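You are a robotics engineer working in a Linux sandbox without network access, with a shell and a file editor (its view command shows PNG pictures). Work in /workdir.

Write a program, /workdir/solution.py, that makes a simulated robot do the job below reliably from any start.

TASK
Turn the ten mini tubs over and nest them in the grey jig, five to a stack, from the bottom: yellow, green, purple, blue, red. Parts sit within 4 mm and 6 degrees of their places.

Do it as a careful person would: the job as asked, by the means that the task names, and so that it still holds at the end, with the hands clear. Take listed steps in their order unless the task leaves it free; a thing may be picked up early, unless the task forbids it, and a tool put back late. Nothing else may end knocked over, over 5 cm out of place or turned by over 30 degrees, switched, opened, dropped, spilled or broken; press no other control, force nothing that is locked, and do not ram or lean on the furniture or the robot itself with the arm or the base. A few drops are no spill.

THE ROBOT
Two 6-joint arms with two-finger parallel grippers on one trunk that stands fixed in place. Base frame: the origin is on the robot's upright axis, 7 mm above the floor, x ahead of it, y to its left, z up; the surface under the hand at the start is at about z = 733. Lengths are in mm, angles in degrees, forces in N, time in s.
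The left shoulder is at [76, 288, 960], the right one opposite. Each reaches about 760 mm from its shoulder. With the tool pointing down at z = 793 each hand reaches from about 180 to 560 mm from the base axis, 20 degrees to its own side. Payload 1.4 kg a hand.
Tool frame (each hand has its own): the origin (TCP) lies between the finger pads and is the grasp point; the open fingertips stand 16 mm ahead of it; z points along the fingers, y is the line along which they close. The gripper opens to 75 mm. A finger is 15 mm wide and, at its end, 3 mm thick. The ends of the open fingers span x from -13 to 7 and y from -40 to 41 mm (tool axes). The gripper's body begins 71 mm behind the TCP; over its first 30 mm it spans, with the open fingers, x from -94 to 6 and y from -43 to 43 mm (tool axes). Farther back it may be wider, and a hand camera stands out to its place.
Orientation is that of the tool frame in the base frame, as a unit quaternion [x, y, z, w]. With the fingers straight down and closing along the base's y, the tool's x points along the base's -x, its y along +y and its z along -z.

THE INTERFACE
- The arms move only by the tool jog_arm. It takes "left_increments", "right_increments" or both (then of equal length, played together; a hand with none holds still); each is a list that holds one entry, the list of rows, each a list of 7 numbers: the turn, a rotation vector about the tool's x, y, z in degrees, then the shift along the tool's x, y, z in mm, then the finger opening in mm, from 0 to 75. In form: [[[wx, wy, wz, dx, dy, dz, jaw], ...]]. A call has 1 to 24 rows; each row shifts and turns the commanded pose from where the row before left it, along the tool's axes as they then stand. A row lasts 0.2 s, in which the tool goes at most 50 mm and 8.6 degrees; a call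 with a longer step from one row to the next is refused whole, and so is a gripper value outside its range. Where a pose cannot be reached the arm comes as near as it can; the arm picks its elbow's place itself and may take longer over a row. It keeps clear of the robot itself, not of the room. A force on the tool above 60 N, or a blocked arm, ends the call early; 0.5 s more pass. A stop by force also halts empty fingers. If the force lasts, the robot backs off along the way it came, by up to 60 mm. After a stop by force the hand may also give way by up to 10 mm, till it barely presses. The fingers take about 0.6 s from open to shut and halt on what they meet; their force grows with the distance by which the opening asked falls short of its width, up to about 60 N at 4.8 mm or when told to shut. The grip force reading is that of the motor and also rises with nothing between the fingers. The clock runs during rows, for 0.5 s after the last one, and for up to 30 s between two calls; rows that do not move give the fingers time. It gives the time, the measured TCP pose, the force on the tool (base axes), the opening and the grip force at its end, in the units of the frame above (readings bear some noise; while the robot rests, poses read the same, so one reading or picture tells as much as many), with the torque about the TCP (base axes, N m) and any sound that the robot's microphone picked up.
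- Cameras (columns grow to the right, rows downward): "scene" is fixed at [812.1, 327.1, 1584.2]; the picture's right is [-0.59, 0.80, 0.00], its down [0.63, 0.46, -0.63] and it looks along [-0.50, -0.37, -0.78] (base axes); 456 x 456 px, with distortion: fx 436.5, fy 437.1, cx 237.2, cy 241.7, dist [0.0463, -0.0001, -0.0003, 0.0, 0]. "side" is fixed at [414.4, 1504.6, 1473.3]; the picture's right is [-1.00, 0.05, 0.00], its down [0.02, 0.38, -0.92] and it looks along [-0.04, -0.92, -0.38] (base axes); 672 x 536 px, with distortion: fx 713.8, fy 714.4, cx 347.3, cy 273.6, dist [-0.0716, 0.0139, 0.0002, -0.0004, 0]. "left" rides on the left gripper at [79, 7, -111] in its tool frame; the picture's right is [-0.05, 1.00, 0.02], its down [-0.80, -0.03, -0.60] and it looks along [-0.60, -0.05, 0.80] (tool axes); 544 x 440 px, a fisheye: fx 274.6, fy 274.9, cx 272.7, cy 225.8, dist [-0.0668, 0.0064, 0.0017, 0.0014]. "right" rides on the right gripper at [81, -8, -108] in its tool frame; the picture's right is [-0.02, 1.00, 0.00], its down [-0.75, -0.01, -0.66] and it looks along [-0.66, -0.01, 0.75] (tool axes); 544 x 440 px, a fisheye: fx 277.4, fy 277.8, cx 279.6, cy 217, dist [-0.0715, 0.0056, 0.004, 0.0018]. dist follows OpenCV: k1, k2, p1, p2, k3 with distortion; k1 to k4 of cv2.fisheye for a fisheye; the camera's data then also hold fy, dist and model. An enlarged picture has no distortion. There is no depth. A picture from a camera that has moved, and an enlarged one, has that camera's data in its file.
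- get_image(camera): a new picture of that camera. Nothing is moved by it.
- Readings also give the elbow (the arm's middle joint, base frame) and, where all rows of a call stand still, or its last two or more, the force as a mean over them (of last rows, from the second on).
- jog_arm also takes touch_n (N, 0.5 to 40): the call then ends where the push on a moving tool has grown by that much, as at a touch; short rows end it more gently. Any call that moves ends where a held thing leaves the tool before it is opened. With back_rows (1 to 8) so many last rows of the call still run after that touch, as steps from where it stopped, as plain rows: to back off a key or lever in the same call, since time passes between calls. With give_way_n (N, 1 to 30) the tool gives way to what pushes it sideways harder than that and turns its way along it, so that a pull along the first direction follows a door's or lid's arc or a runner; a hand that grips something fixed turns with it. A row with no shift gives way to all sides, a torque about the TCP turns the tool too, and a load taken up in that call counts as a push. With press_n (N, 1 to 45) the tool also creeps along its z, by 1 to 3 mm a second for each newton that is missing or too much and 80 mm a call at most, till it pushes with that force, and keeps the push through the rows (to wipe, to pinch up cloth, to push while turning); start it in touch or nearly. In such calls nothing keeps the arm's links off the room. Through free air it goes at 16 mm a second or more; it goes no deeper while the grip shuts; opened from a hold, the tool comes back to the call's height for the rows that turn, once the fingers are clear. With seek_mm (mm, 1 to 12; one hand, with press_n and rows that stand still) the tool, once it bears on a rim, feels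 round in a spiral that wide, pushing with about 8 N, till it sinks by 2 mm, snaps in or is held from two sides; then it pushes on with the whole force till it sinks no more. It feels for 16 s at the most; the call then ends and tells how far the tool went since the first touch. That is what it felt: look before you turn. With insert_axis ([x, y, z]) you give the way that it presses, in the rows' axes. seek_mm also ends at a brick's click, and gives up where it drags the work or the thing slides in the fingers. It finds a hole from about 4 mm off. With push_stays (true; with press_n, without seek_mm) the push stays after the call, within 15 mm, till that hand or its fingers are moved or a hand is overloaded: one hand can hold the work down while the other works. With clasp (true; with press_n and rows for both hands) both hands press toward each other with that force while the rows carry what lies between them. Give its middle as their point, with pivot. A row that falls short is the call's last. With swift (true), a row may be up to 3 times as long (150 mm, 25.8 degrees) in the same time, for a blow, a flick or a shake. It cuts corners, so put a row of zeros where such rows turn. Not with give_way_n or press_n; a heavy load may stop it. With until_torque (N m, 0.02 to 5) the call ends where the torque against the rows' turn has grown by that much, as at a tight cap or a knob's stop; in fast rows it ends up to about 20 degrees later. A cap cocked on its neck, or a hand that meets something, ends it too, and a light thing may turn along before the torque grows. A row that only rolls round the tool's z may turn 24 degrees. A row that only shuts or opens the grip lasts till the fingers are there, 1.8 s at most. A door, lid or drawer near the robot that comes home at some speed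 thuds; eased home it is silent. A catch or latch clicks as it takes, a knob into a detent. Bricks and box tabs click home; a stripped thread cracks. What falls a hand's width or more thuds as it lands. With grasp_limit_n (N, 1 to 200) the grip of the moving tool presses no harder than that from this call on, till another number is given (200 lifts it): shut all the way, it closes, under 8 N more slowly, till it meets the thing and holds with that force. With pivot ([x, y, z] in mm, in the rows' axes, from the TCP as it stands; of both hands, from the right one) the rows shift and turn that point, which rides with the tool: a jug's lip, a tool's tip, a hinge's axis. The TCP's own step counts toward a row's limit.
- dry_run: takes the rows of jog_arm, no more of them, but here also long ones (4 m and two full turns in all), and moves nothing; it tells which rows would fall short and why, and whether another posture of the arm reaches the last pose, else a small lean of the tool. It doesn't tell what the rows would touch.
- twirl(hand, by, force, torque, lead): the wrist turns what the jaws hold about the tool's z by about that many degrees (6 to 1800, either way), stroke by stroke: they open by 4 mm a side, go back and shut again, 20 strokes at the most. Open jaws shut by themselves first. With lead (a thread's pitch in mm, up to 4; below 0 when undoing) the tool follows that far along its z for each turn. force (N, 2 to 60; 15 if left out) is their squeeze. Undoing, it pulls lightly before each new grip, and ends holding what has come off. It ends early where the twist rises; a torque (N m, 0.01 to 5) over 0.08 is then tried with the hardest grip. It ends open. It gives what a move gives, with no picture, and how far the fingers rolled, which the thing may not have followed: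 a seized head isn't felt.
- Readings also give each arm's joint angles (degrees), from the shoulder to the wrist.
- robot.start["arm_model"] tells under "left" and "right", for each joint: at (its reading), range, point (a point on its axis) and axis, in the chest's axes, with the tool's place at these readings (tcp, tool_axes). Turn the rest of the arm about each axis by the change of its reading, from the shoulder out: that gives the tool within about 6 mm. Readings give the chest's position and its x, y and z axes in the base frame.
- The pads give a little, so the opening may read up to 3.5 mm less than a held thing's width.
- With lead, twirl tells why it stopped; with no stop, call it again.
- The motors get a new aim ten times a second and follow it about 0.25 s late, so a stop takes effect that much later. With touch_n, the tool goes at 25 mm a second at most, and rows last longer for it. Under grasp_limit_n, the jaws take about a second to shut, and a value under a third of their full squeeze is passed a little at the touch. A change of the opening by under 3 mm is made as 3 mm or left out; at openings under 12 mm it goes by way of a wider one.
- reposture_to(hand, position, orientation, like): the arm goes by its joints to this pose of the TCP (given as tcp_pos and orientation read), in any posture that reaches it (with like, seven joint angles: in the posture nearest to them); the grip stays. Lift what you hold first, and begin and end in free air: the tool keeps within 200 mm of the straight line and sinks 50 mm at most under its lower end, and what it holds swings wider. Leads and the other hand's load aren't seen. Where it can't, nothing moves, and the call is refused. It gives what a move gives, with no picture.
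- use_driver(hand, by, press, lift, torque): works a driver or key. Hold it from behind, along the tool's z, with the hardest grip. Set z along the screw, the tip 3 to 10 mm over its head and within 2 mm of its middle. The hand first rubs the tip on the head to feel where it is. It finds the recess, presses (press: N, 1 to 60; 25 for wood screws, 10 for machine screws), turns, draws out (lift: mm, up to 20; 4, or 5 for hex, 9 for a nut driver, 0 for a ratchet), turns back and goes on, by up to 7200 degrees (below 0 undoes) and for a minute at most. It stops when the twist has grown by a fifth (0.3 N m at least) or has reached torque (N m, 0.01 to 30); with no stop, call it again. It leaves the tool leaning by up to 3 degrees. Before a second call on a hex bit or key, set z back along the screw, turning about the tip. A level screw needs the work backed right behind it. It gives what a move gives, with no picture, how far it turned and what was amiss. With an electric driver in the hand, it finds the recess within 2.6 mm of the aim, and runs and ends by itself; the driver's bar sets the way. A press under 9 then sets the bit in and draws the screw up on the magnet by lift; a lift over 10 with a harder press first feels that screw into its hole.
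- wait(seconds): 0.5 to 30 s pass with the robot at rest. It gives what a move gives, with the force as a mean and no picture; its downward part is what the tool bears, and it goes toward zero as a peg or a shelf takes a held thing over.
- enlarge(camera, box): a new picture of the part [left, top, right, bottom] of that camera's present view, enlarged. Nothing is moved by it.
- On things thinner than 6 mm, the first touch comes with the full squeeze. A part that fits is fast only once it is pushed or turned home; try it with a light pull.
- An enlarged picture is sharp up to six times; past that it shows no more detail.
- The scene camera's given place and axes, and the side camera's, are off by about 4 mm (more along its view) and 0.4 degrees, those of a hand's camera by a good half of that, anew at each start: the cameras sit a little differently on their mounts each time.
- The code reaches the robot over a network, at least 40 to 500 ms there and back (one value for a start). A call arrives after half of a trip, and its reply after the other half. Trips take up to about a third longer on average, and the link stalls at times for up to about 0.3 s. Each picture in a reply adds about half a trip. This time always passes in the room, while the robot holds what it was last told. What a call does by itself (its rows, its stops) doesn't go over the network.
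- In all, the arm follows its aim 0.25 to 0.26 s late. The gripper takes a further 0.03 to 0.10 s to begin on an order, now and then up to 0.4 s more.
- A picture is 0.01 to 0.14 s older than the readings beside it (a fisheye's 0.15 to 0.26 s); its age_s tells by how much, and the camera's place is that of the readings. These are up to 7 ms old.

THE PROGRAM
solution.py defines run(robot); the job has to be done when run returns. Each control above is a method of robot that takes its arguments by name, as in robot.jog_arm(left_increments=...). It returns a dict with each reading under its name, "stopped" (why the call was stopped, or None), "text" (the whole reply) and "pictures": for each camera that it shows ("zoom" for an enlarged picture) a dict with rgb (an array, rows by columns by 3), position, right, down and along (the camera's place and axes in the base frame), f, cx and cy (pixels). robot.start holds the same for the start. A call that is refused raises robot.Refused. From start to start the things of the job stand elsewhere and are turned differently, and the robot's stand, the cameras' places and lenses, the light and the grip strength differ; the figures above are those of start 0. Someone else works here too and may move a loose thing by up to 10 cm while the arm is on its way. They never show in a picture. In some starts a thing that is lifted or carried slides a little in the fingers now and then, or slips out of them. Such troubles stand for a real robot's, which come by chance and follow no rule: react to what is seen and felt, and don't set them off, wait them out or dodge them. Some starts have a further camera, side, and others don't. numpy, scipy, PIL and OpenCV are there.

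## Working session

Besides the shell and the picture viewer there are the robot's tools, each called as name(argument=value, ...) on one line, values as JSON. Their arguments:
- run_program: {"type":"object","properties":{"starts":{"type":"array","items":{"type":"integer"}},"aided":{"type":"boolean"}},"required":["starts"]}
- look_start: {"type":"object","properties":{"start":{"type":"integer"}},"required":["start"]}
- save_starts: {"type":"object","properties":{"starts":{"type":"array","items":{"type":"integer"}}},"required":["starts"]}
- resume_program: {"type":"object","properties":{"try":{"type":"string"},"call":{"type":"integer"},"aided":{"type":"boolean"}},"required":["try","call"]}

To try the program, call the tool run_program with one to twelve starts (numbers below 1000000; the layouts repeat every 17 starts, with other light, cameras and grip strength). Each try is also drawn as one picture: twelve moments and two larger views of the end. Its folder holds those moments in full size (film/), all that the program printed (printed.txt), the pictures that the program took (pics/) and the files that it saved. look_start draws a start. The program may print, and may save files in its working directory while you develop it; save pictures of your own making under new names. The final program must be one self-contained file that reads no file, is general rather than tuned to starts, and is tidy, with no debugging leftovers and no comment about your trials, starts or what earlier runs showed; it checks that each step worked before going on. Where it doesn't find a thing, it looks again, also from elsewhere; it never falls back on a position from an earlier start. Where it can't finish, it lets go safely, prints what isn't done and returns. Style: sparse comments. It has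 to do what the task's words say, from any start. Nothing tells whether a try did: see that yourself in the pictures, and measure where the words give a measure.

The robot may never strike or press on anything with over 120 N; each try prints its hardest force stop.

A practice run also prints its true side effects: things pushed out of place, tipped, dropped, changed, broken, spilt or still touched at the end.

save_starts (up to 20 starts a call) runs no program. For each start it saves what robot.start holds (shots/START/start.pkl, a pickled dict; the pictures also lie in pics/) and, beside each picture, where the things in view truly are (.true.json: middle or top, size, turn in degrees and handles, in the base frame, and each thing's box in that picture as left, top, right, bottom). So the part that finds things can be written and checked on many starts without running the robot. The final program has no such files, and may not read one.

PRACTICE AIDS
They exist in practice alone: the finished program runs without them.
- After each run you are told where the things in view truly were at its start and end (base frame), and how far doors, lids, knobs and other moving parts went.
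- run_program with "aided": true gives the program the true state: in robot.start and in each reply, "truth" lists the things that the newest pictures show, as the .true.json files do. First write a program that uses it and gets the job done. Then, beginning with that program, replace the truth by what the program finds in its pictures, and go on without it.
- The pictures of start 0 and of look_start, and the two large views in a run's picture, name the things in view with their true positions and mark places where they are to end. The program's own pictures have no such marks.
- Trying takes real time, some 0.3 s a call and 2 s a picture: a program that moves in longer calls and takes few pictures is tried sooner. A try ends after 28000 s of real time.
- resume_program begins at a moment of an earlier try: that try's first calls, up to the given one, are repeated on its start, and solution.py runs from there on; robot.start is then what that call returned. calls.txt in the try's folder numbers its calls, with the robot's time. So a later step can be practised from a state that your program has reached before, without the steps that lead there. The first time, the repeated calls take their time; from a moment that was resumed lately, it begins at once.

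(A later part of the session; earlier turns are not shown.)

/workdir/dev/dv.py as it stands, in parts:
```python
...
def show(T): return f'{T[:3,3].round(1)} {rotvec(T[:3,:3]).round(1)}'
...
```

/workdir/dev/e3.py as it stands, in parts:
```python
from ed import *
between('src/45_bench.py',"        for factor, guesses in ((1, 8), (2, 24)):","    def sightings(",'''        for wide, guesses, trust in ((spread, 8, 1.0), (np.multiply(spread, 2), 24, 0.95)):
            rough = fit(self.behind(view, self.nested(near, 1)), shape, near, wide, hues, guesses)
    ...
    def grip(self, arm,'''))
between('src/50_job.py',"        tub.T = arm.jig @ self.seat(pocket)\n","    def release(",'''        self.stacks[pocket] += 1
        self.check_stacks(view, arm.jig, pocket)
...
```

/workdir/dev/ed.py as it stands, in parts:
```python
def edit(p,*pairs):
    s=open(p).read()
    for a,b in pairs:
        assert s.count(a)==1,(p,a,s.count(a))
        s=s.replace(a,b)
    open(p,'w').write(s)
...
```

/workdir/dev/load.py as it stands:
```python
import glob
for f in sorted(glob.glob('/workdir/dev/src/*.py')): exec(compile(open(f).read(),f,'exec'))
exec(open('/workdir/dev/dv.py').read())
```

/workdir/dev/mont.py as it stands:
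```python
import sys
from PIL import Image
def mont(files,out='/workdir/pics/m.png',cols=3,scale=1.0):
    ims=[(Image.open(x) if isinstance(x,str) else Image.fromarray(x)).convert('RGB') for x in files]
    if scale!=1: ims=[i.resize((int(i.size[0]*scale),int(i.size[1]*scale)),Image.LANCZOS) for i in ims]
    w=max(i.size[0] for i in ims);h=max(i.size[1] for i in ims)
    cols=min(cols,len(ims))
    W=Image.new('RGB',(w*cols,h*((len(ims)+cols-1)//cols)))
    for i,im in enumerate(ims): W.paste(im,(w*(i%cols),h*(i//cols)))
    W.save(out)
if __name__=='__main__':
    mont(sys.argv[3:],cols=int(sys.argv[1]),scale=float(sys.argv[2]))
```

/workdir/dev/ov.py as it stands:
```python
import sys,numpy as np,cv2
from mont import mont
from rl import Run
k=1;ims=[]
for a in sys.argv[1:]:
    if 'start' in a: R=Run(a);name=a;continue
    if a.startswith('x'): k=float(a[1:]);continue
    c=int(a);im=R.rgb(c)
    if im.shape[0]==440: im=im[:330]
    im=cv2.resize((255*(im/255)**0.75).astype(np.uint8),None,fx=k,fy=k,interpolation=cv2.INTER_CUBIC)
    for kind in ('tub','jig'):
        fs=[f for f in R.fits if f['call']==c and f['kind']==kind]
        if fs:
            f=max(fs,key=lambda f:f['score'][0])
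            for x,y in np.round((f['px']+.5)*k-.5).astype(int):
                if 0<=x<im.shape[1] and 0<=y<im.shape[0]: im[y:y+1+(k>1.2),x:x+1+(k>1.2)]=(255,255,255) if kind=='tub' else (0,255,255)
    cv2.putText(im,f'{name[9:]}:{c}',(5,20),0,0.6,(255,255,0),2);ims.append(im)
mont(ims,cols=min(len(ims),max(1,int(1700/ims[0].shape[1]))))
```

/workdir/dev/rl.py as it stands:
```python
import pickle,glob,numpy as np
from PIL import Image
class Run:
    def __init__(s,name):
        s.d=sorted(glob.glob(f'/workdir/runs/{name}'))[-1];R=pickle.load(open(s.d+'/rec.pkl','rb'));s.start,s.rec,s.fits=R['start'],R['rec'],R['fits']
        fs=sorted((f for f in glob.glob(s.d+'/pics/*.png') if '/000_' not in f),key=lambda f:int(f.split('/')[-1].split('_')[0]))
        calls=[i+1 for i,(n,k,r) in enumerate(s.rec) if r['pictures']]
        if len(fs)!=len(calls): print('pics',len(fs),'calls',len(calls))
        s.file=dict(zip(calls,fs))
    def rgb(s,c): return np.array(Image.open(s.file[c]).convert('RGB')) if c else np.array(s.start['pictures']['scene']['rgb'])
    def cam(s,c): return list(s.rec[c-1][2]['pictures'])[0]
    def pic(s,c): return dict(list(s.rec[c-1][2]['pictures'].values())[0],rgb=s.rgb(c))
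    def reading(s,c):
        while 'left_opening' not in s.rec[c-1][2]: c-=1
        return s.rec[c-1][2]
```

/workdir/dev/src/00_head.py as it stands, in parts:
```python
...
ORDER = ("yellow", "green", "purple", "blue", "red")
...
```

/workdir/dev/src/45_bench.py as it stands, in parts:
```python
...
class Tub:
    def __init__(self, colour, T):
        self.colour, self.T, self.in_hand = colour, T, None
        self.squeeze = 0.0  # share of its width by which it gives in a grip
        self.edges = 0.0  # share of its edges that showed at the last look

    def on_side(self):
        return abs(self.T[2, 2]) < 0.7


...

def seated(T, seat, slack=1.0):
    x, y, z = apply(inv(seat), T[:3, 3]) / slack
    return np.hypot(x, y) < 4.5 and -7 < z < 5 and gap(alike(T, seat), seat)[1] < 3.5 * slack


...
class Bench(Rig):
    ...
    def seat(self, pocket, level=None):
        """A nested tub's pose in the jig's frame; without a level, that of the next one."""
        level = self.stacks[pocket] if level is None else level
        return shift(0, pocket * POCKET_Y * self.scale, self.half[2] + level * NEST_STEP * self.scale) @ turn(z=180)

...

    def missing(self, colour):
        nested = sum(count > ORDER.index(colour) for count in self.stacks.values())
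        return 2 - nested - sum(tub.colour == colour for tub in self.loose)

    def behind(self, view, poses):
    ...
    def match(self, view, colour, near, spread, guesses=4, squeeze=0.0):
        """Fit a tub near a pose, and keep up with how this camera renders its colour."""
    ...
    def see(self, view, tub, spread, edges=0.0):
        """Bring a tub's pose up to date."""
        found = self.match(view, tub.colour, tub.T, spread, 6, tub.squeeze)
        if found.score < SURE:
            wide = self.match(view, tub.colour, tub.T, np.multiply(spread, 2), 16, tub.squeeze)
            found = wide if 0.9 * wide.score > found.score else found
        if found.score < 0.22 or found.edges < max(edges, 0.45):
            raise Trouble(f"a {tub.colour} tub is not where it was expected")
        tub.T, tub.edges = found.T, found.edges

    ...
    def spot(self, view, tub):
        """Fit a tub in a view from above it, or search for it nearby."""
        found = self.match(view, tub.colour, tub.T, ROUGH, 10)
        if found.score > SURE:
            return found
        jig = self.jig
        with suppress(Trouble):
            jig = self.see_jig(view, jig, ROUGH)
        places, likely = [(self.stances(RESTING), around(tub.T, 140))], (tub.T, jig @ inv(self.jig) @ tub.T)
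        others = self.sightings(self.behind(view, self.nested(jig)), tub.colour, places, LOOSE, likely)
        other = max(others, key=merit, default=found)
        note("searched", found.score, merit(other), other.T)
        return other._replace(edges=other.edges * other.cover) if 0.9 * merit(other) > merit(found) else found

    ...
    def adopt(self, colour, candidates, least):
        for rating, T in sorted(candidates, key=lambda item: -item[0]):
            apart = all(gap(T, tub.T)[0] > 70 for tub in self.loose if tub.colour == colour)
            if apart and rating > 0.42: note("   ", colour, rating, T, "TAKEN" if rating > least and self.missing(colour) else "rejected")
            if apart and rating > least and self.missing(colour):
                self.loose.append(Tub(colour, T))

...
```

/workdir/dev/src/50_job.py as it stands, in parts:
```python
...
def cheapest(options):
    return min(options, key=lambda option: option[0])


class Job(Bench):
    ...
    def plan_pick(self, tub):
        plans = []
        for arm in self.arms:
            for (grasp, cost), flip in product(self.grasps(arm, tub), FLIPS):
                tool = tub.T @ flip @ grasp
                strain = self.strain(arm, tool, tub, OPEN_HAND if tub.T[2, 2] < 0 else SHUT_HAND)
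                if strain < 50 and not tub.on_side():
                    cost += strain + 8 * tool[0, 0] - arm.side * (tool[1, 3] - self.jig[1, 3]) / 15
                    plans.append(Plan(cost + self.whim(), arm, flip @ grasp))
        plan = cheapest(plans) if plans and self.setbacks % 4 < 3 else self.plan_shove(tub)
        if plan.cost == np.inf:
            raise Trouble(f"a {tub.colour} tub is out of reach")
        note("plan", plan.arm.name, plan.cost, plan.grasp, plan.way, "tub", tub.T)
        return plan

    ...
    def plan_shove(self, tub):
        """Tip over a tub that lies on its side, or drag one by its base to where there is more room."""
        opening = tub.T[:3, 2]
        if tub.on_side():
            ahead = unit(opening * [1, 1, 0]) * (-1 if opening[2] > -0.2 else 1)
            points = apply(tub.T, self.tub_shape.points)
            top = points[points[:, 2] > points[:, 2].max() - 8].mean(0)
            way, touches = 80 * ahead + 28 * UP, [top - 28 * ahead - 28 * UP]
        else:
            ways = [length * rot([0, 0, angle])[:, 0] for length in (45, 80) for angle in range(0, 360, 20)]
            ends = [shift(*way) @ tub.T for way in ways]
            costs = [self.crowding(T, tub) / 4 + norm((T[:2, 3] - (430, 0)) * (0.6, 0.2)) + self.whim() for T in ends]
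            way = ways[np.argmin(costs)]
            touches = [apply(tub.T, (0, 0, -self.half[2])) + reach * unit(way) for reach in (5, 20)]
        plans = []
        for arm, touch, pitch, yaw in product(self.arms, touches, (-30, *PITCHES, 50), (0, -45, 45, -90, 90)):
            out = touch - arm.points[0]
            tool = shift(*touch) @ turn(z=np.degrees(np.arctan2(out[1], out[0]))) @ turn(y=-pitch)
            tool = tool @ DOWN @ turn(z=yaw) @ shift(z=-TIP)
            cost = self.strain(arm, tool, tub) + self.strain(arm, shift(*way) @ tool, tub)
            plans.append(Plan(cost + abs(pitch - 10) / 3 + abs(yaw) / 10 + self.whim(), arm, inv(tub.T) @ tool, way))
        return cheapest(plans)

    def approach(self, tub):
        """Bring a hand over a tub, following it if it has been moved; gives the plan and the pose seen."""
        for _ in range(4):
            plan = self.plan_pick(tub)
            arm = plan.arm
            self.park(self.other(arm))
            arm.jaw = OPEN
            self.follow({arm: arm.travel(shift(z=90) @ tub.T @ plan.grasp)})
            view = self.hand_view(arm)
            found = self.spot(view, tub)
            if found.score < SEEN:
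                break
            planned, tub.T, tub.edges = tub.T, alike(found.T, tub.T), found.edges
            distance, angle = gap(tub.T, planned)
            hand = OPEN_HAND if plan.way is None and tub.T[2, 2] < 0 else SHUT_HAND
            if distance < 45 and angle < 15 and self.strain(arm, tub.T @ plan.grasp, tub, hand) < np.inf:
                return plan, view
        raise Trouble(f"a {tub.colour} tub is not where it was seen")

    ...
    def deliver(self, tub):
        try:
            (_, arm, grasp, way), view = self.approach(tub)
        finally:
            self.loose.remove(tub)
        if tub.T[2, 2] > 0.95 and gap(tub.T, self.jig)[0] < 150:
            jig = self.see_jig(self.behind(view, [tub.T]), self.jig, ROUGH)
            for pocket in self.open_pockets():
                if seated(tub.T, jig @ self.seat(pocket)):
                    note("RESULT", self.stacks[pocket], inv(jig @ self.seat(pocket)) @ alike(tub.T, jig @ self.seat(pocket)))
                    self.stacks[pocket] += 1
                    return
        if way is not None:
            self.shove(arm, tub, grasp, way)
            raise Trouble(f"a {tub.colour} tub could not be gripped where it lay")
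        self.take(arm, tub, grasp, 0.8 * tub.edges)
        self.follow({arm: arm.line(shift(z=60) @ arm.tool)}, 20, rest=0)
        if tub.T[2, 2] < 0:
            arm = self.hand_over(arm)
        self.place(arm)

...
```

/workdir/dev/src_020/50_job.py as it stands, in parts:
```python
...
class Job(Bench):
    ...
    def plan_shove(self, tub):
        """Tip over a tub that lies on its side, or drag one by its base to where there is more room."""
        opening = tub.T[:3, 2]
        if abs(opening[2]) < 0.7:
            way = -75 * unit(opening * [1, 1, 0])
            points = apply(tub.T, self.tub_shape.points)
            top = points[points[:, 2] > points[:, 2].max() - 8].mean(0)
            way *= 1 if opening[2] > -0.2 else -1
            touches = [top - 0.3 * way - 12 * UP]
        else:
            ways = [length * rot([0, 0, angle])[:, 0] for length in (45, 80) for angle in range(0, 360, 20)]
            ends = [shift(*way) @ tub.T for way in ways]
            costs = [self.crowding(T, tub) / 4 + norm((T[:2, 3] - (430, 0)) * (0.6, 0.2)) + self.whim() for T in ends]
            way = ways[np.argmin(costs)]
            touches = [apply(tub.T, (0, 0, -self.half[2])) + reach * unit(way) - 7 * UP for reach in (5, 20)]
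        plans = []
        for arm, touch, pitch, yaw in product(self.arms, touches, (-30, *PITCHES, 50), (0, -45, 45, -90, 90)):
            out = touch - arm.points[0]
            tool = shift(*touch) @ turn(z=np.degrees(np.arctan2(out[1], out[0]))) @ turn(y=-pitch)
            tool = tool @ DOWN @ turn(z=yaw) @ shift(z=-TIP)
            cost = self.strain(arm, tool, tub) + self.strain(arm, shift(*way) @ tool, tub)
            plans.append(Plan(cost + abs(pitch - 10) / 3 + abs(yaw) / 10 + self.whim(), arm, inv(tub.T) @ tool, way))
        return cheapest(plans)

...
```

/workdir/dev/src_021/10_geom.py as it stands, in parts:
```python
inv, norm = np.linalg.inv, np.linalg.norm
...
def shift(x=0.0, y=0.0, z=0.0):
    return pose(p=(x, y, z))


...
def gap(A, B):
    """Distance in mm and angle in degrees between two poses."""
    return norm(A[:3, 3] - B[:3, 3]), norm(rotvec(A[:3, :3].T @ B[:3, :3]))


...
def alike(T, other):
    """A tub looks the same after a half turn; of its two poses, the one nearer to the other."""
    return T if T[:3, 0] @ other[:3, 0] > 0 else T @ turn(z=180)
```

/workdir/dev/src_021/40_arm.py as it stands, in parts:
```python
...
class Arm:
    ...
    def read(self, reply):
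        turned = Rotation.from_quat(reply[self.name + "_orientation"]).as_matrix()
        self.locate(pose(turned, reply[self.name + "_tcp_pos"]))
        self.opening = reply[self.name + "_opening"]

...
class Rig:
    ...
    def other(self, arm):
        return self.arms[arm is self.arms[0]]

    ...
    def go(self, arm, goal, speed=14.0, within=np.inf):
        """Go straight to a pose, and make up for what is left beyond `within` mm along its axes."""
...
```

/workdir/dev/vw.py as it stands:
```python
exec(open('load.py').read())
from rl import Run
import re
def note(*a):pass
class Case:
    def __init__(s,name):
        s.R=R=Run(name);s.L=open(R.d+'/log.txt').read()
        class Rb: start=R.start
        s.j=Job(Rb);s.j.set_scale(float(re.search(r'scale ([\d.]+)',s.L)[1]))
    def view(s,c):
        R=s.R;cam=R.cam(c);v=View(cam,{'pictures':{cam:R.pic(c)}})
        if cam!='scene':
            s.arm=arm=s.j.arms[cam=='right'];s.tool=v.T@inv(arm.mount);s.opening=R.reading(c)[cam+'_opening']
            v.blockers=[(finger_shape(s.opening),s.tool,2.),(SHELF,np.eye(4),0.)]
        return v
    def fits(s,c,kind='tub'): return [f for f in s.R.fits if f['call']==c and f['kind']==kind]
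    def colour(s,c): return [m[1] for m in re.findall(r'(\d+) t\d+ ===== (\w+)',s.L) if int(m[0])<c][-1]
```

View /workdir/pics/m.png

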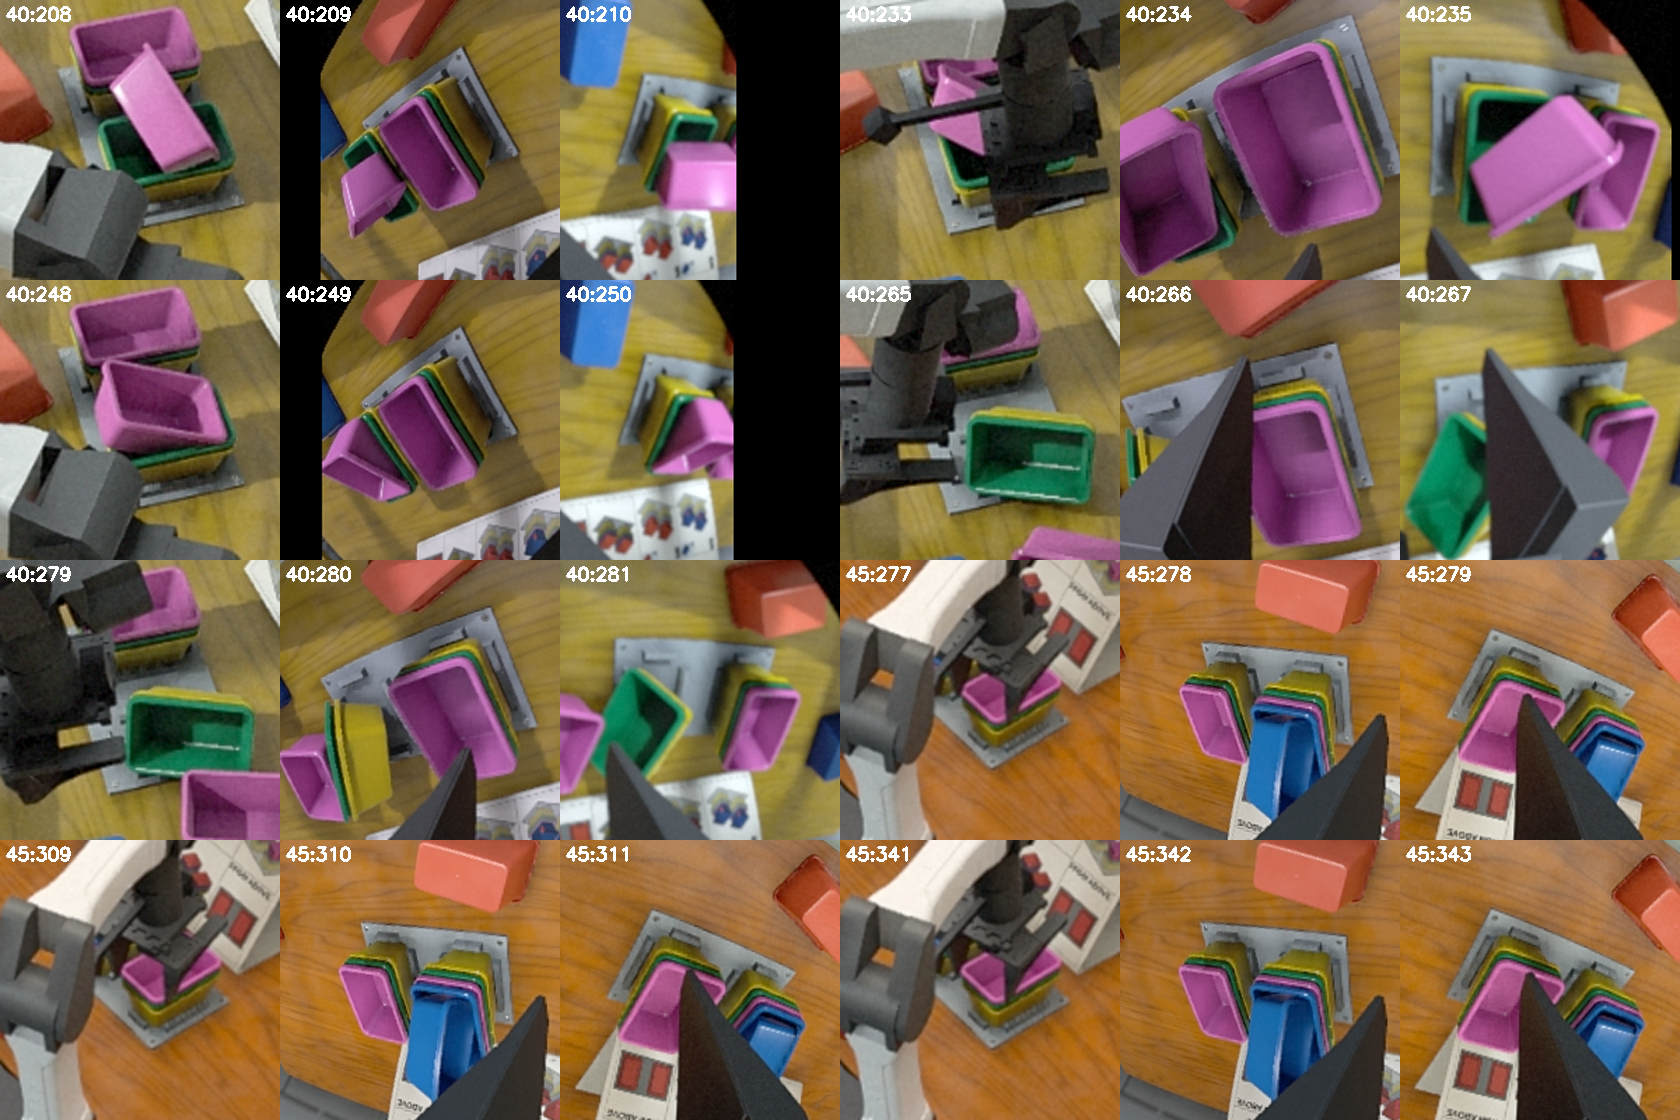

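```bash
cd /workdir/dev; rm -f ../pics/m.png; python3 ov.py 022_start45 297 299 413 022_start34 174 022_start42 345 347; cat > st5.py <<'EOF'
import glob,re,numpy as np
rows=[]
for f in sorted(glob.glob('../runs/019*/log.txt')+glob.glob('../runs/02*/log.txt')):
    L=open(f).read().split('\n');hov=None
    for i,l in enumerate(L):
        m=re.match(r' *(\d+) t\d+ +fit (\w+) tub (\S+) (\S+) (\S+) \[([^\]]*)\]\[([^\]]*)\]',l)
        if not m: continue
        v=[float(m[k]) for k in (3,4,5)]
        if m[2] in('approach','spot'): hov=v if v[0]>0.45 else None
        elif m[2]=='take' and hov:
            alarm=any('TROUBLE' in x and x.split()[0]==m[1] for x in L[i:i+4])
            rows.append((f.split('/')[2],m[1],hov,v,alarm,m[6],m[7]));hov=None
r=np.array([x[3][1]/x[2][1] for x in rows]);print(len(r),np.percentile(r,[1,5,10,50,90]), np.percentile([x[2][2] for x in rows],[1,10,50,90]))
for x,k in zip(rows,r):
    if k<0.88 or x[4]: print(x,round(k,2))
EOF
python3 st5.py
cat > q.py <<'EOF'
exec(open('vw.py').read())
C=Case('022_start34');j=C.j;j.stacks={1:1,-1:1}
T=C.fits(174)[0]['T'];J=C.fits(174,'jig')[1]['T'];S=J@j.seat(1);print(show(inv(S)@alike(T,S)))
EOF
python3 q.py
```

```text
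319 [0.20860309 0.83393007 0.89847953 1.00123916 1.07744393] [0.60308 0.8162  1.      1.     ]
('019_start13', '163', [0.748, 0.884, 1.0], [0.0934, 0.247, 1.0], True, '2.0 -7.5 2.8', '3.0 0.4 -0.6') 0.28
('019_start15', '44', [0.646, 0.868, 0.608], [0.549, 0.76, 1.0], False, '-3.5 -0.9 -0.3', '0.5 -0.6 -0.1') 0.88
('019_start15', '76', [0.588, 0.795, 1.0], [0.0642, 0.129, 0.928], True, '-3.3 -2.6 3.7', '2.4 -0.6 -1.3') 0.16
('019_start25', '82', [0.603, 0.832, 1.0], [0.206, 0.369, 1.0], True, '-2.6 10.4 -0.0', '-0.3 -0.2 -1.8') 0.44
('019_start26', '42', [0.655, 0.823, 0.746], [0.502, 0.66, 0.806], False, '2.0 4.0 0.4', '-0.6 -0.2 0.5') 0.8
('020_start13', '254', [0.639, 0.8, 1.0], [0.0281, 0.0804, 0.878], True, '3.5 -6.6 -2.5', '-1.3 0.7 -2.6') 0.1
('020_start21', '240', [0.693, 0.801, 1.0], [0.113, 0.209, 1.0], True, '-2.9 5.6 2.1', '-0.8 0.5 -1.2') 0.26
('020_start24', '71', [0.678, 0.864, 1.0], [0.111, 0.213, 1.0], True, '4.9 8.4 1.6', '-2.0 0.2 1.1') 0.25
('020_start29', '41', [0.601, 0.777, 0.746], [0.0246, 0.0927, 0.784], True, '2.3 -4.7 7.3', '0.2 -0.1 0.3') 0.12
('020_start29', '106', [0.651, 0.794, 0.73], [0.441, 0.639, 1.0], False, '-3.1 -3.8 -1.1', '0.8 -1.2 -0.1') 0.8
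('021_start34', '90', [0.602, 0.719, 0.995], [0.0605, 0.144, 0.842], True, '-5.1 -4.7 0.6', '0.2 -2.2 2.0') 0.2
('021_start36', '68', [0.648, 0.823, 0.747], [0.499, 0.687, 1.0], False, '-4.5 -0.4 -0.9', '0.7 0.7 0.0') 0.83
('021_start37', '11', [0.735, 0.869, 0.782], [0.662, 0.746, 1.0], False, '-2.1 -1.4 -2.2', '0.7 -1.2 0.1') 0.86
('021_start48', '59', [0.648, 0.784, 0.954], [0.52, 0.678, 0.862], False, '-2.3 1.4 1.5', '-0.2 -0.3 0.1') 0.86
('022_start36', '62', [0.609, 0.794, 0.754], [0.497, 0.688, 1.0], False, '-5.0 -0.5 -0.0', '1.0 0.5 0.4') 0.87
('022_start38', '346', [0.547, 0.685, 1.0], [0.426, 0.573, 0.847], False, '-3.9 -0.5 2.4', '0.1 0.8 0.4') 0.84
('022_start38', '363', [0.577, 0.788, 0.339], [0.374, 0.62, 1.0], True, '4.9 0.7 -2.7', '0.0 0.1 0.2') 0.79
('022_start38', '378', [0.524, 0.728, 0.597], [0.355, 0.638, 1.0], False, '8.3 0.3 -1.7', '-0.8 1.3 1.2') 0.88
('022_start42', '327', [0.751, 0.919, 0.849], [0.665, 0.757, 1.0], False, '-2.0 -5.0 -4.0', '-0.3 0.2 0.1') 0.82
('022_start42', '347', [0.744, 0.904, 0.791], [0.638, 0.701, 1.0], True, '-1.1 -7.7 -2.7', '-0.2 0.9 0.1') 0.78
('022_start42', '360', [0.75, 0.919, 0.752], [0.649, 0.723, 1.0], True, '2.9 7.2 -6.9', '0.7 0.3 -0.3') 0.79
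('022_start42', '392', [0.763, 0.913, 0.809], [0.681, 0.787, 1.0], False, '2.0 4.6 -7.7', '0.1 0.0 0.0') 0.86
('022_start48', '81', [0.652, 0.916, 1.0], [0.672, 0.8, 1.0], False, '2.8 1.8 -0.9', '0.1 0.6 -0.1') 0.87
('022_start48', '273', [0.609, 0.809, 1.0], [0.601, 0.702, 0.86], False, '-1.3 -3.5 -4.1', '-3.5 -1.6 1.0') 0.87
('022_start49', '42', [0.835, 0.859, 0.335], [0.628, 0.71, 0.588], False, '-0.1 -1.6 -1.8', '-0.8 -0.4 -0.2') 0.83
('022_start49', '74', [0.534, 0.746, 0.939], [0.31, 0.467, 0.891], False, '-9.7 -11.4 -12.7', '1.6 -0.6 -0.8') 0.63
('022_start49', '157', [0.798, 0.91, 0.679], [0.703, 0.786, 0.776], False, '-1.2 -1.8 2.0', '0.1 0.6 0.3') 0.86
[-0.5 -4.7 -5.7] [-2.   1.1  0.1]
```

View /workdir/pics/m.png

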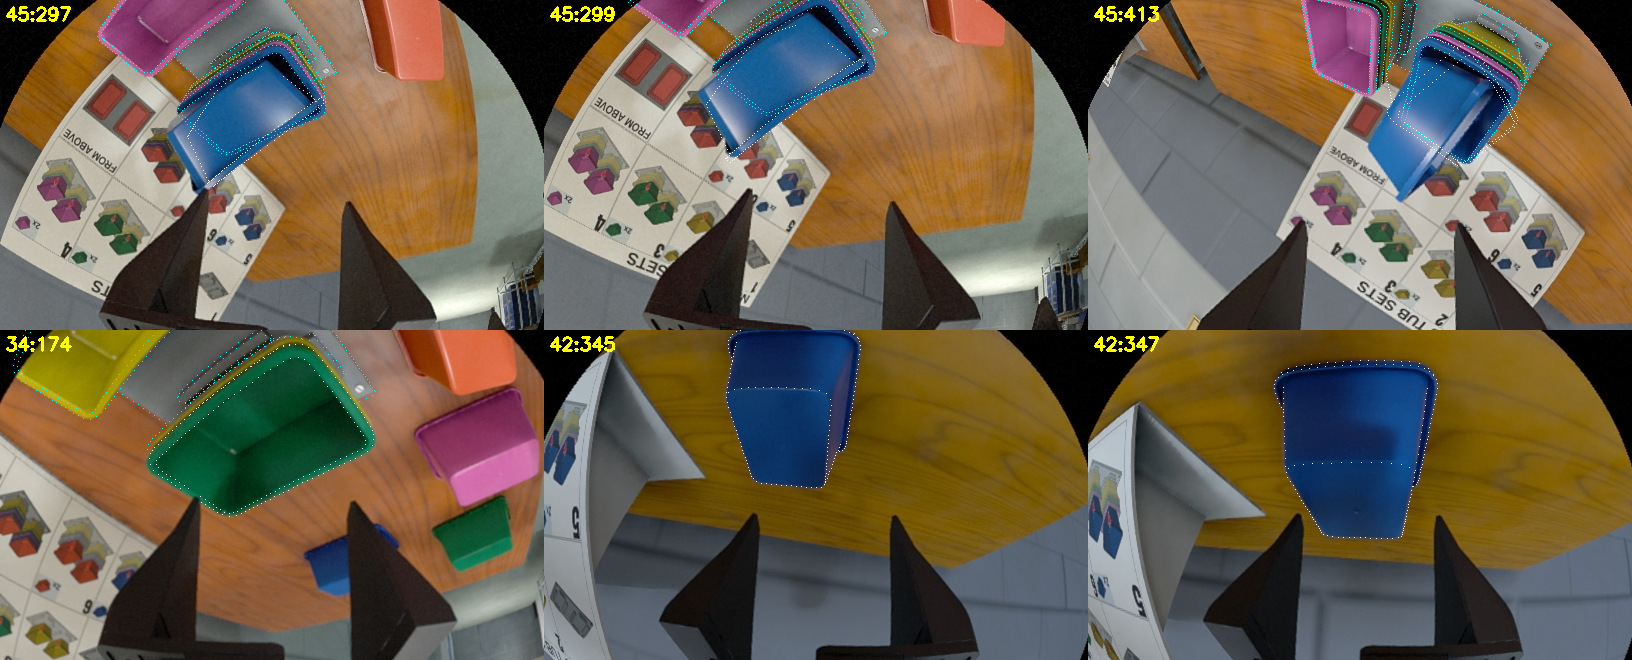

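```bash
cd /workdir/dev; cat > e.py <<'EOF'
from ed import *
p='src/45_bench.py'
edit(p,('return other._replace(edges=other.edges * other.cover) if','return other if'),
('''        self.edges = 0.0  # share of its edges that showed at the last look

    def on_side(self):
        return abs(self.T[2, 2]) < 0.7
''','''        self.edges = 0.0  # share of its edges that showed at the last look
'''),
('tub.T, tub.edges = found.T, found.edges','tub.T = found.T'),
('''    def missing(self, colour):
        nested = sum(count > ORDER.index(colour) for count in self.stacks.values())
        return 2 - nested - sum(tub.colour == colour for tub in self.loose)
''','''    def known(self, colour):
        """Poses of the tubs of a colour, each with the distance within which a sighting is that same tub."""
        level = ORDER.index(colour)
        seats = [self.jig @ self.seat(pocket, level) for pocket, count in self.stacks.items() if count > level]
        return [(T, 25) for T in seats] + [(tub.T, 70) for tub in self.loose if tub.colour == colour]

    def missing(self, colour):
        return len(self.known(colour)) < len(self.stacks)
'''),
('all(gap(T, tub.T)[0] > 70 for tub in self.loose if tub.colour == colour)','all(gap(T, other)[0] > reach for other, reach in self.known(colour))'))
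p='src/50_job.py'
edit(p,('if strain < 50 and not tub.on_side():','if strain < 50 and abs(tub.T[2, 2]) > 0.5:'),
('''        plan = cheapest(plans) if plans and self.setbacks % 4 < 3 else self.plan_shove(tub)
''','''        stubborn = self.setbacks % 4 == 3 and tub.T[2, 2] < -0.9 and gap(tub.T, self.jig)[0] > 130
        plan = cheapest(plans) if plans and not stubborn else self.plan_shove(tub)
'''),
('''        if tub.on_side():
            ahead''','''        if abs(opening[2]) < 0.7:
            ahead'''),
('''        if tub.on_side():
            self.go(arm, shift(z=40)''','''        if way[2] > 0:
            self.go(arm, shift(z=40)'''),
('alike(found.T, tub.T), found.edges','alike(found.T, tub.T), found.edges * found.cover'),
('if seated(tub.T, jig @ self.seat(pocket)):','if seated(tub.T, jig @ self.seat(pocket), slack=1.25):'))
edit('src/45_bench.py',('def seated(T, seat, slack=1.0)','def seated(T, seat, slack)'))
EOF
python3 e.py; ./build.sh; grep -n "on_side\|\.missing(" src/*; cp -r src src_023
```

```text
1329 ../solution.py
unused []
src/45_bench.py:253:            if apart and rating > 0.42: note("   ", colour, rating, T, "TAKEN" if rating > least and self.missing(colour) else "rejected")
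src/45_bench.py:254:            if apart and rating > least and self.missing(colour):
src/45_bench.py:283:            if not self.missing(colour):
src/50_job.py:345:                if self.missing(colour):
```

run_program(starts=[100,101,102,103,104,105,106,107,108,109,110,111])

```text
start 100: the program ran to its end; ended at 861 s after 317 calls; force stops 0; side effects: none; picture: runs/023_start100/film.png
truly, at the start (base frame, mm): 
truly, at the end (base frame, mm): mini tub middle [560.0, -7.0, 774.0], turned 11.0 degrees; mini tub middle [538.0, 121.0, 774.0], turned 10.0 degrees; mini tub middle [538.0, 121.0, 786.0], turned 10.0 degrees; mini tub middle [560.0, -7.0, 786.0], turned 11.0 degrees; mini tub middle [560.0, -7.0, 798.0], turned 11.0 degrees; mini tub middle [538.0, 121.0, 798.0], turned 10.0 degrees; mini tub middle [538.0, 121.0, 810.0], turned 10.0 degrees; mini tub middle [560.0, -7.0, 811.0], turned 11.0 degrees; mini tub middle [560.0, -7.0, 823.0], turned 11.0 degrees; mini tub middle [538.0, 121.0, 823.0], turned 10.0 degrees

start 101: the program ran to its end; ended at 839 s after 361 calls; force stops 0; side effects: none; picture: runs/023_start101/film.png
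truly, at the start (base frame, mm): 
truly, at the end (base frame, mm): mini tub middle [413.0, -76.0, 787.0], turned -7.0 degrees; mini tub middle [435.0, 75.0, 777.0], turned -8.0 degrees; mini tub middle [435.0, 75.0, 790.0], turned 172.0 degrees; mini tub middle [414.0, -64.0, 793.0], turned -7.0 degrees; mini tub middle [416.0, -52.0, 798.0], turned -7.0 degrees; mini tub middle [435.0, 75.0, 803.0], turned -8.0 degrees; mini tub middle [435.0, 75.0, 817.0], turned -8.0 degrees; mini tub middle [417.0, -39.0, 803.0], turned -7.0 degrees; mini tub middle [419.0, -27.0, 809.0], turned -7.0 degrees; mini tub middle [435.0, 75.0, 830.0], turned -8.0 degrees

start 102: the program ran to its end; ended at 754 s after 323 calls; force stops 0; side effects: none; picture: runs/023_start102/film.png
truly, at the start (base frame, mm): 
truly, at the end (base frame, mm): mini tub middle [399.0, -143.0, 767.0], turned -8.0 degrees; mini tub middle [415.0, -19.0, 767.0], turned -8.0 degrees; mini tub middle [415.0, -19.0, 779.0], turned 172.0 degrees; mini tub middle [399.0, -143.0, 779.0], turned -8.0 degrees; mini tub middle [399.0, -143.0, 790.0], turned -8.0 degrees; mini tub middle [415.0, -19.0, 791.0], turned -8.0 degrees; mini tub middle [415.0, -19.0, 803.0], turned -8.0 degrees; mini tub middle [399.0, -143.0, 802.0], turned -8.0 degrees; mini tub middle [399.0, -143.0, 814.0], turned -8.0 degrees; mini tub middle [415.0, -19.0, 815.0], turned -8.0 degrees

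start 103: the program ran to its end; ended at 827 s after 321 calls; force stops 0; side effects: none; picture: runs/023_start103/film.png
truly, at the start (base frame, mm): 
truly, at the end (base frame, mm): mini tub middle [560.0, -81.0, 782.0], turned -1.0 degrees; mini tub middle [565.0, 50.0, 782.0], turned -4.0 degrees; mini tub middle [565.0, 50.0, 795.0], turned 176.0 degrees; mini tub middle [560.0, -81.0, 795.0], turned -1.0 degrees; mini tub middle [560.0, -81.0, 807.0], turned -1.0 degrees; mini tub middle [565.0, 50.0, 807.0], turned -4.0 degrees; mini tub middle [565.0, 50.0, 820.0], turned -4.0 degrees; mini tub middle [560.0, -81.0, 820.0], turned -1.0 degrees; mini tub middle [560.0, -81.0, 832.0], turned -1.0 degrees; mini tub middle [565.0, 50.0, 833.0], turned -4.0 degrees

start 104: the program ran to its end; ended at 685 s after 316 calls; force stops 0; side effects: none; picture: runs/023_start104/film.png
truly, at the start (base frame, mm): 
truly, at the end (base frame, mm): mini tub middle [558.0, -173.0, 777.0], turned -12.0 degrees; mini tub middle [585.0, -50.0, 777.0], turned -12.0 degrees; mini tub middle [585.0, -50.0, 789.0], turned 168.0 degrees; mini tub middle [558.0, -173.0, 789.0], turned -12.0 degrees; mini tub middle [558.0, -173.0, 800.0], turned -12.0 degrees; mini tub middle [585.0, -50.0, 801.0], turned -12.0 degrees; mini tub middle [585.0, -50.0, 812.0], turned -12.0 degrees; mini tub middle [558.0, -173.0, 812.0], turned -12.0 degrees; mini tub middle [558.0, -173.0, 824.0], turned 168.0 degrees; mini tub middle [585.0, -50.0, 824.0], turned -12.0 degrees

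start 105: the program ran to its end; ended at 934 s after 387 calls; force stops 0; side effects: none; picture: runs/023_start105/film.png
truly, at the start (base frame, mm): 
truly, at the end (base frame, mm): mini tub middle [550.0, -34.0, 774.0], turned 0.0 degrees; mini tub middle [551.0, 93.0, 774.0], turned 1.0 degrees; mini tub middle [551.0, 93.0, 786.0], turned -179.0 degrees; mini tub middle [550.0, -34.0, 786.0], turned 0.0 degrees; mini tub middle [550.0, -34.0, 798.0], turned 0.0 degrees; mini tub middle [551.0, 93.0, 798.0], turned 1.0 degrees; mini tub middle [551.0, 93.0, 810.0], turned 1.0 degrees; mini tub middle [550.0, -34.0, 810.0], turned 0.0 degrees; mini tub middle [550.0, -34.0, 823.0], turned -180.0 degrees; mini tub middle [551.0, 93.0, 823.0], turned 1.0 degrees

start 106: the program ran to its end; ended at 680 s after 315 calls; force stops 0; side effects: none; picture: runs/023_start106/film.png
truly, at the start (base frame, mm): mini tub middle [459.0, 198.0, 757.0], turned -16.0 degrees; mini tub middle [460.0, -316.0, 757.0], turned -10.0 degrees; mini tub middle [243.0, -46.0, 757.0], turned -87.0 degrees; mini tub middle [255.0, 382.0, 757.0], turned -18.0 degrees; mini tub middle [286.0, 243.0, 757.0], turned 13.0 degrees; mini tub middle [389.0, -176.0, 757.0], turned -1.0 degrees; mini tub middle [241.0, -195.0, 757.0], turned -3.0 degrees; mini tub middle [484.0, 363.0, 757.0], turned -9.0 degrees; mini tub middle [238.0, 105.0, 757.0], turned -95.0 degrees; mini tub middle [285.0, -375.0, 757.0], turned -24.0 degrees
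truly, at the end (base frame, mm): mini tub middle [390.0, -55.0, 763.0], turned -4.0 degrees; mini tub middle [398.0, 68.0, 763.0], turned -4.0 degrees; mini tub middle [398.0, 68.0, 774.0], turned 176.0 degrees; mini tub middle [390.0, -55.0, 774.0], turned -4.0 degrees; mini tub middle [390.0, -55.0, 786.0], turned -4.0 degrees; mini tub middle [398.0, 68.0, 786.0], turned -4.0 degrees; mini tub middle [398.0, 68.0, 798.0], turned -4.0 degrees; mini tub middle [390.0, -55.0, 798.0], turned -4.0 degrees; mini tub middle [390.0, -55.0, 809.0], turned 176.0 degrees; mini tub middle [398.0, 68.0, 810.0], turned -4.0 degrees

start 107: the program ran to its end; ended at 854 s after 336 calls; force stops 0; side effects: none; picture: runs/023_start107/film.png
truly, at the start (base frame, mm): 
truly, at the end (base frame, mm): mini tub middle [509.0, 10.0, 785.0], turned 10.0 degrees; mini tub middle [484.0, 141.0, 785.0], turned 10.0 degrees; mini tub middle [484.0, 141.0, 797.0], turned -170.0 degrees; mini tub middle [509.0, 10.0, 797.0], turned 10.0 degrees; mini tub middle [509.0, 10.0, 810.0], turned 10.0 degrees; mini tub middle [484.0, 141.0, 810.0], turned 10.0 degrees; mini tub middle [484.0, 141.0, 822.0], turned 10.0 degrees; mini tub middle [509.0, 10.0, 822.0], turned 10.0 degrees; mini tub middle [509.0, 10.0, 835.0], turned 10.0 degrees; mini tub middle [484.0, 141.0, 835.0], turned 10.0 degrees

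start 108: the program ran to its end; ended at 675 s after 306 calls; force stops 0; side effects: none; picture: runs/023_start108/film.png
truly, at the start (base frame, mm): mini tub middle [437.0, 274.0, 762.0], turned 27.0 degrees; mini tub middle [571.0, -267.0, 762.0], turned 0.0 degrees; mini tub middle [284.0, -69.0, 762.0], turned -76.0 degrees; mini tub middle [224.0, 370.0, 762.0], turned 12.0 degrees; mini tub middle [236.0, 254.0, 762.0], turned 20.0 degrees; mini tub middle [520.0, -140.0, 762.0], turned 16.0 degrees; mini tub middle [329.0, -214.0, 762.0], turned 10.0 degrees; mini tub middle [452.0, 409.0, 762.0], turned 24.0 degrees; mini tub middle [245.0, 101.0, 762.0], turned -60.0 degrees; mini tub middle [359.0, -379.0, 762.0], turned 39.0 degrees; leaflet middle [716.0, 68.0, 864.0], turned -72.0 degrees
truly, at the end (base frame, mm): mini tub middle [435.0, -22.0, 768.0], turned 11.0 degrees; mini tub middle [409.0, 114.0, 768.0], turned 11.0 degrees; mini tub middle [409.0, 114.0, 781.0], turned -169.0 degrees; mini tub middle [435.0, -22.0, 781.0], turned 11.0 degrees; mini tub middle [435.0, -22.0, 794.0], turned 11.0 degrees; mini tub middle [409.0, 114.0, 794.0], turned 11.0 degrees; mini tub middle [409.0, 114.0, 807.0], turned 11.0 degrees; mini tub middle [435.0, -22.0, 807.0], turned 11.0 degrees; mini tub middle [435.0, -22.0, 821.0], turned 11.0 degrees; mini tub middle [409.0, 114.0, 821.0], turned 11.0 degrees

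start 109: the program ran to its end; ended at 841 s after 304 calls; force stops 0; side effects: none; picture: runs/023_start109/film.png
truly, at the start (base frame, mm): mini tub middle [577.0, 140.0, 771.0], turned -19.0 degrees; mini tub middle [490.0, -424.0, 771.0], turned -5.0 degrees; mini tub middle [304.0, -131.0, 771.0], turned -98.0 degrees; mini tub middle [392.0, 325.0, 771.0], turned -10.0 degrees; mini tub middle [384.0, 191.0, 771.0], turned -45.0 degrees; mini tub middle [484.0, -290.0, 771.0], turned -30.0 degrees; mini tub middle [298.0, -265.0, 771.0], turned -14.0 degrees; mini tub middle [658.0, 249.0, 771.0], turned -30.0 degrees; mini tub middle [349.0, 23.0, 771.0], turned -91.0 degrees; mini tub middle [302.0, -402.0, 771.0], turned 3.0 degrees
truly, at the end (base frame, mm): mini tub middle [483.0, -134.0, 777.0], turned -8.0 degrees; mini tub middle [501.0, -3.0, 777.0], turned -7.0 degrees; mini tub middle [501.0, -3.0, 790.0], turned 173.0 degrees; mini tub middle [483.0, -134.0, 789.0], turned -8.0 degrees; mini tub middle [483.0, -134.0, 802.0], turned -8.0 degrees; mini tub middle [501.0, -3.0, 802.0], turned -7.0 degrees; mini tub middle [501.0, -3.0, 815.0], turned -7.0 degrees; mini tub middle [483.0, -134.0, 814.0], turned -8.0 degrees; mini tub middle [483.0, -134.0, 827.0], turned -8.0 degrees; mini tub middle [501.0, -3.0, 827.0], turned -7.0 degrees

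start 110: the program ran to its end; ended at 819 s after 307 calls; force stops 0; side effects: none; picture: runs/023_start110/film.png
truly, at the start (base frame, mm): 
truly, at the end (base frame, mm): mini tub middle [452.0, -36.0, 781.0], turned 0.0 degrees; mini tub middle [454.0, 86.0, 781.0], turned 0.0 degrees; mini tub middle [454.0, 86.0, 792.0], turned 180.0 degrees; mini tub middle [452.0, -36.0, 793.0], turned 0.0 degrees; mini tub middle [452.0, -36.0, 804.0], turned 0.0 degrees; mini tub middle [454.0, 86.0, 803.0], turned 0.0 degrees; mini tub middle [454.0, 86.0, 815.0], turned 0.0 degrees; mini tub middle [452.0, -36.0, 816.0], turned 0.0 degrees; mini tub middle [452.0, -36.0, 827.0], turned 0.0 degrees; mini tub middle [454.0, 86.0, 826.0], turned 0.0 degrees

start 111: the program ran to its end; ended at 670 s after 303 calls; force stops 0; side effects: none; picture: runs/023_start111/film.png
truly, at the start (base frame, mm): 
truly, at the end (base frame, mm): mini tub middle [523.0, 59.0, 774.0], turned 13.0 degrees; mini tub middle [495.0, 177.0, 774.0], turned 13.0 degrees; mini tub middle [495.0, 177.0, 785.0], turned -167.0 degrees; mini tub middle [523.0, 59.0, 785.0], turned 13.0 degrees; mini tub middle [523.0, 59.0, 797.0], turned 13.0 degrees; mini tub middle [495.0, 177.0, 797.0], turned 13.0 degrees; mini tub middle [495.0, 177.0, 808.0], turned 13.0 degrees; mini tub middle [523.0, 59.0, 808.0], turned 13.0 degrees; mini tub middle [523.0, 59.0, 819.0], turned 13.0 degrees; mini tub middle [495.0, 177.0, 819.0], turned 13.0 degrees
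```

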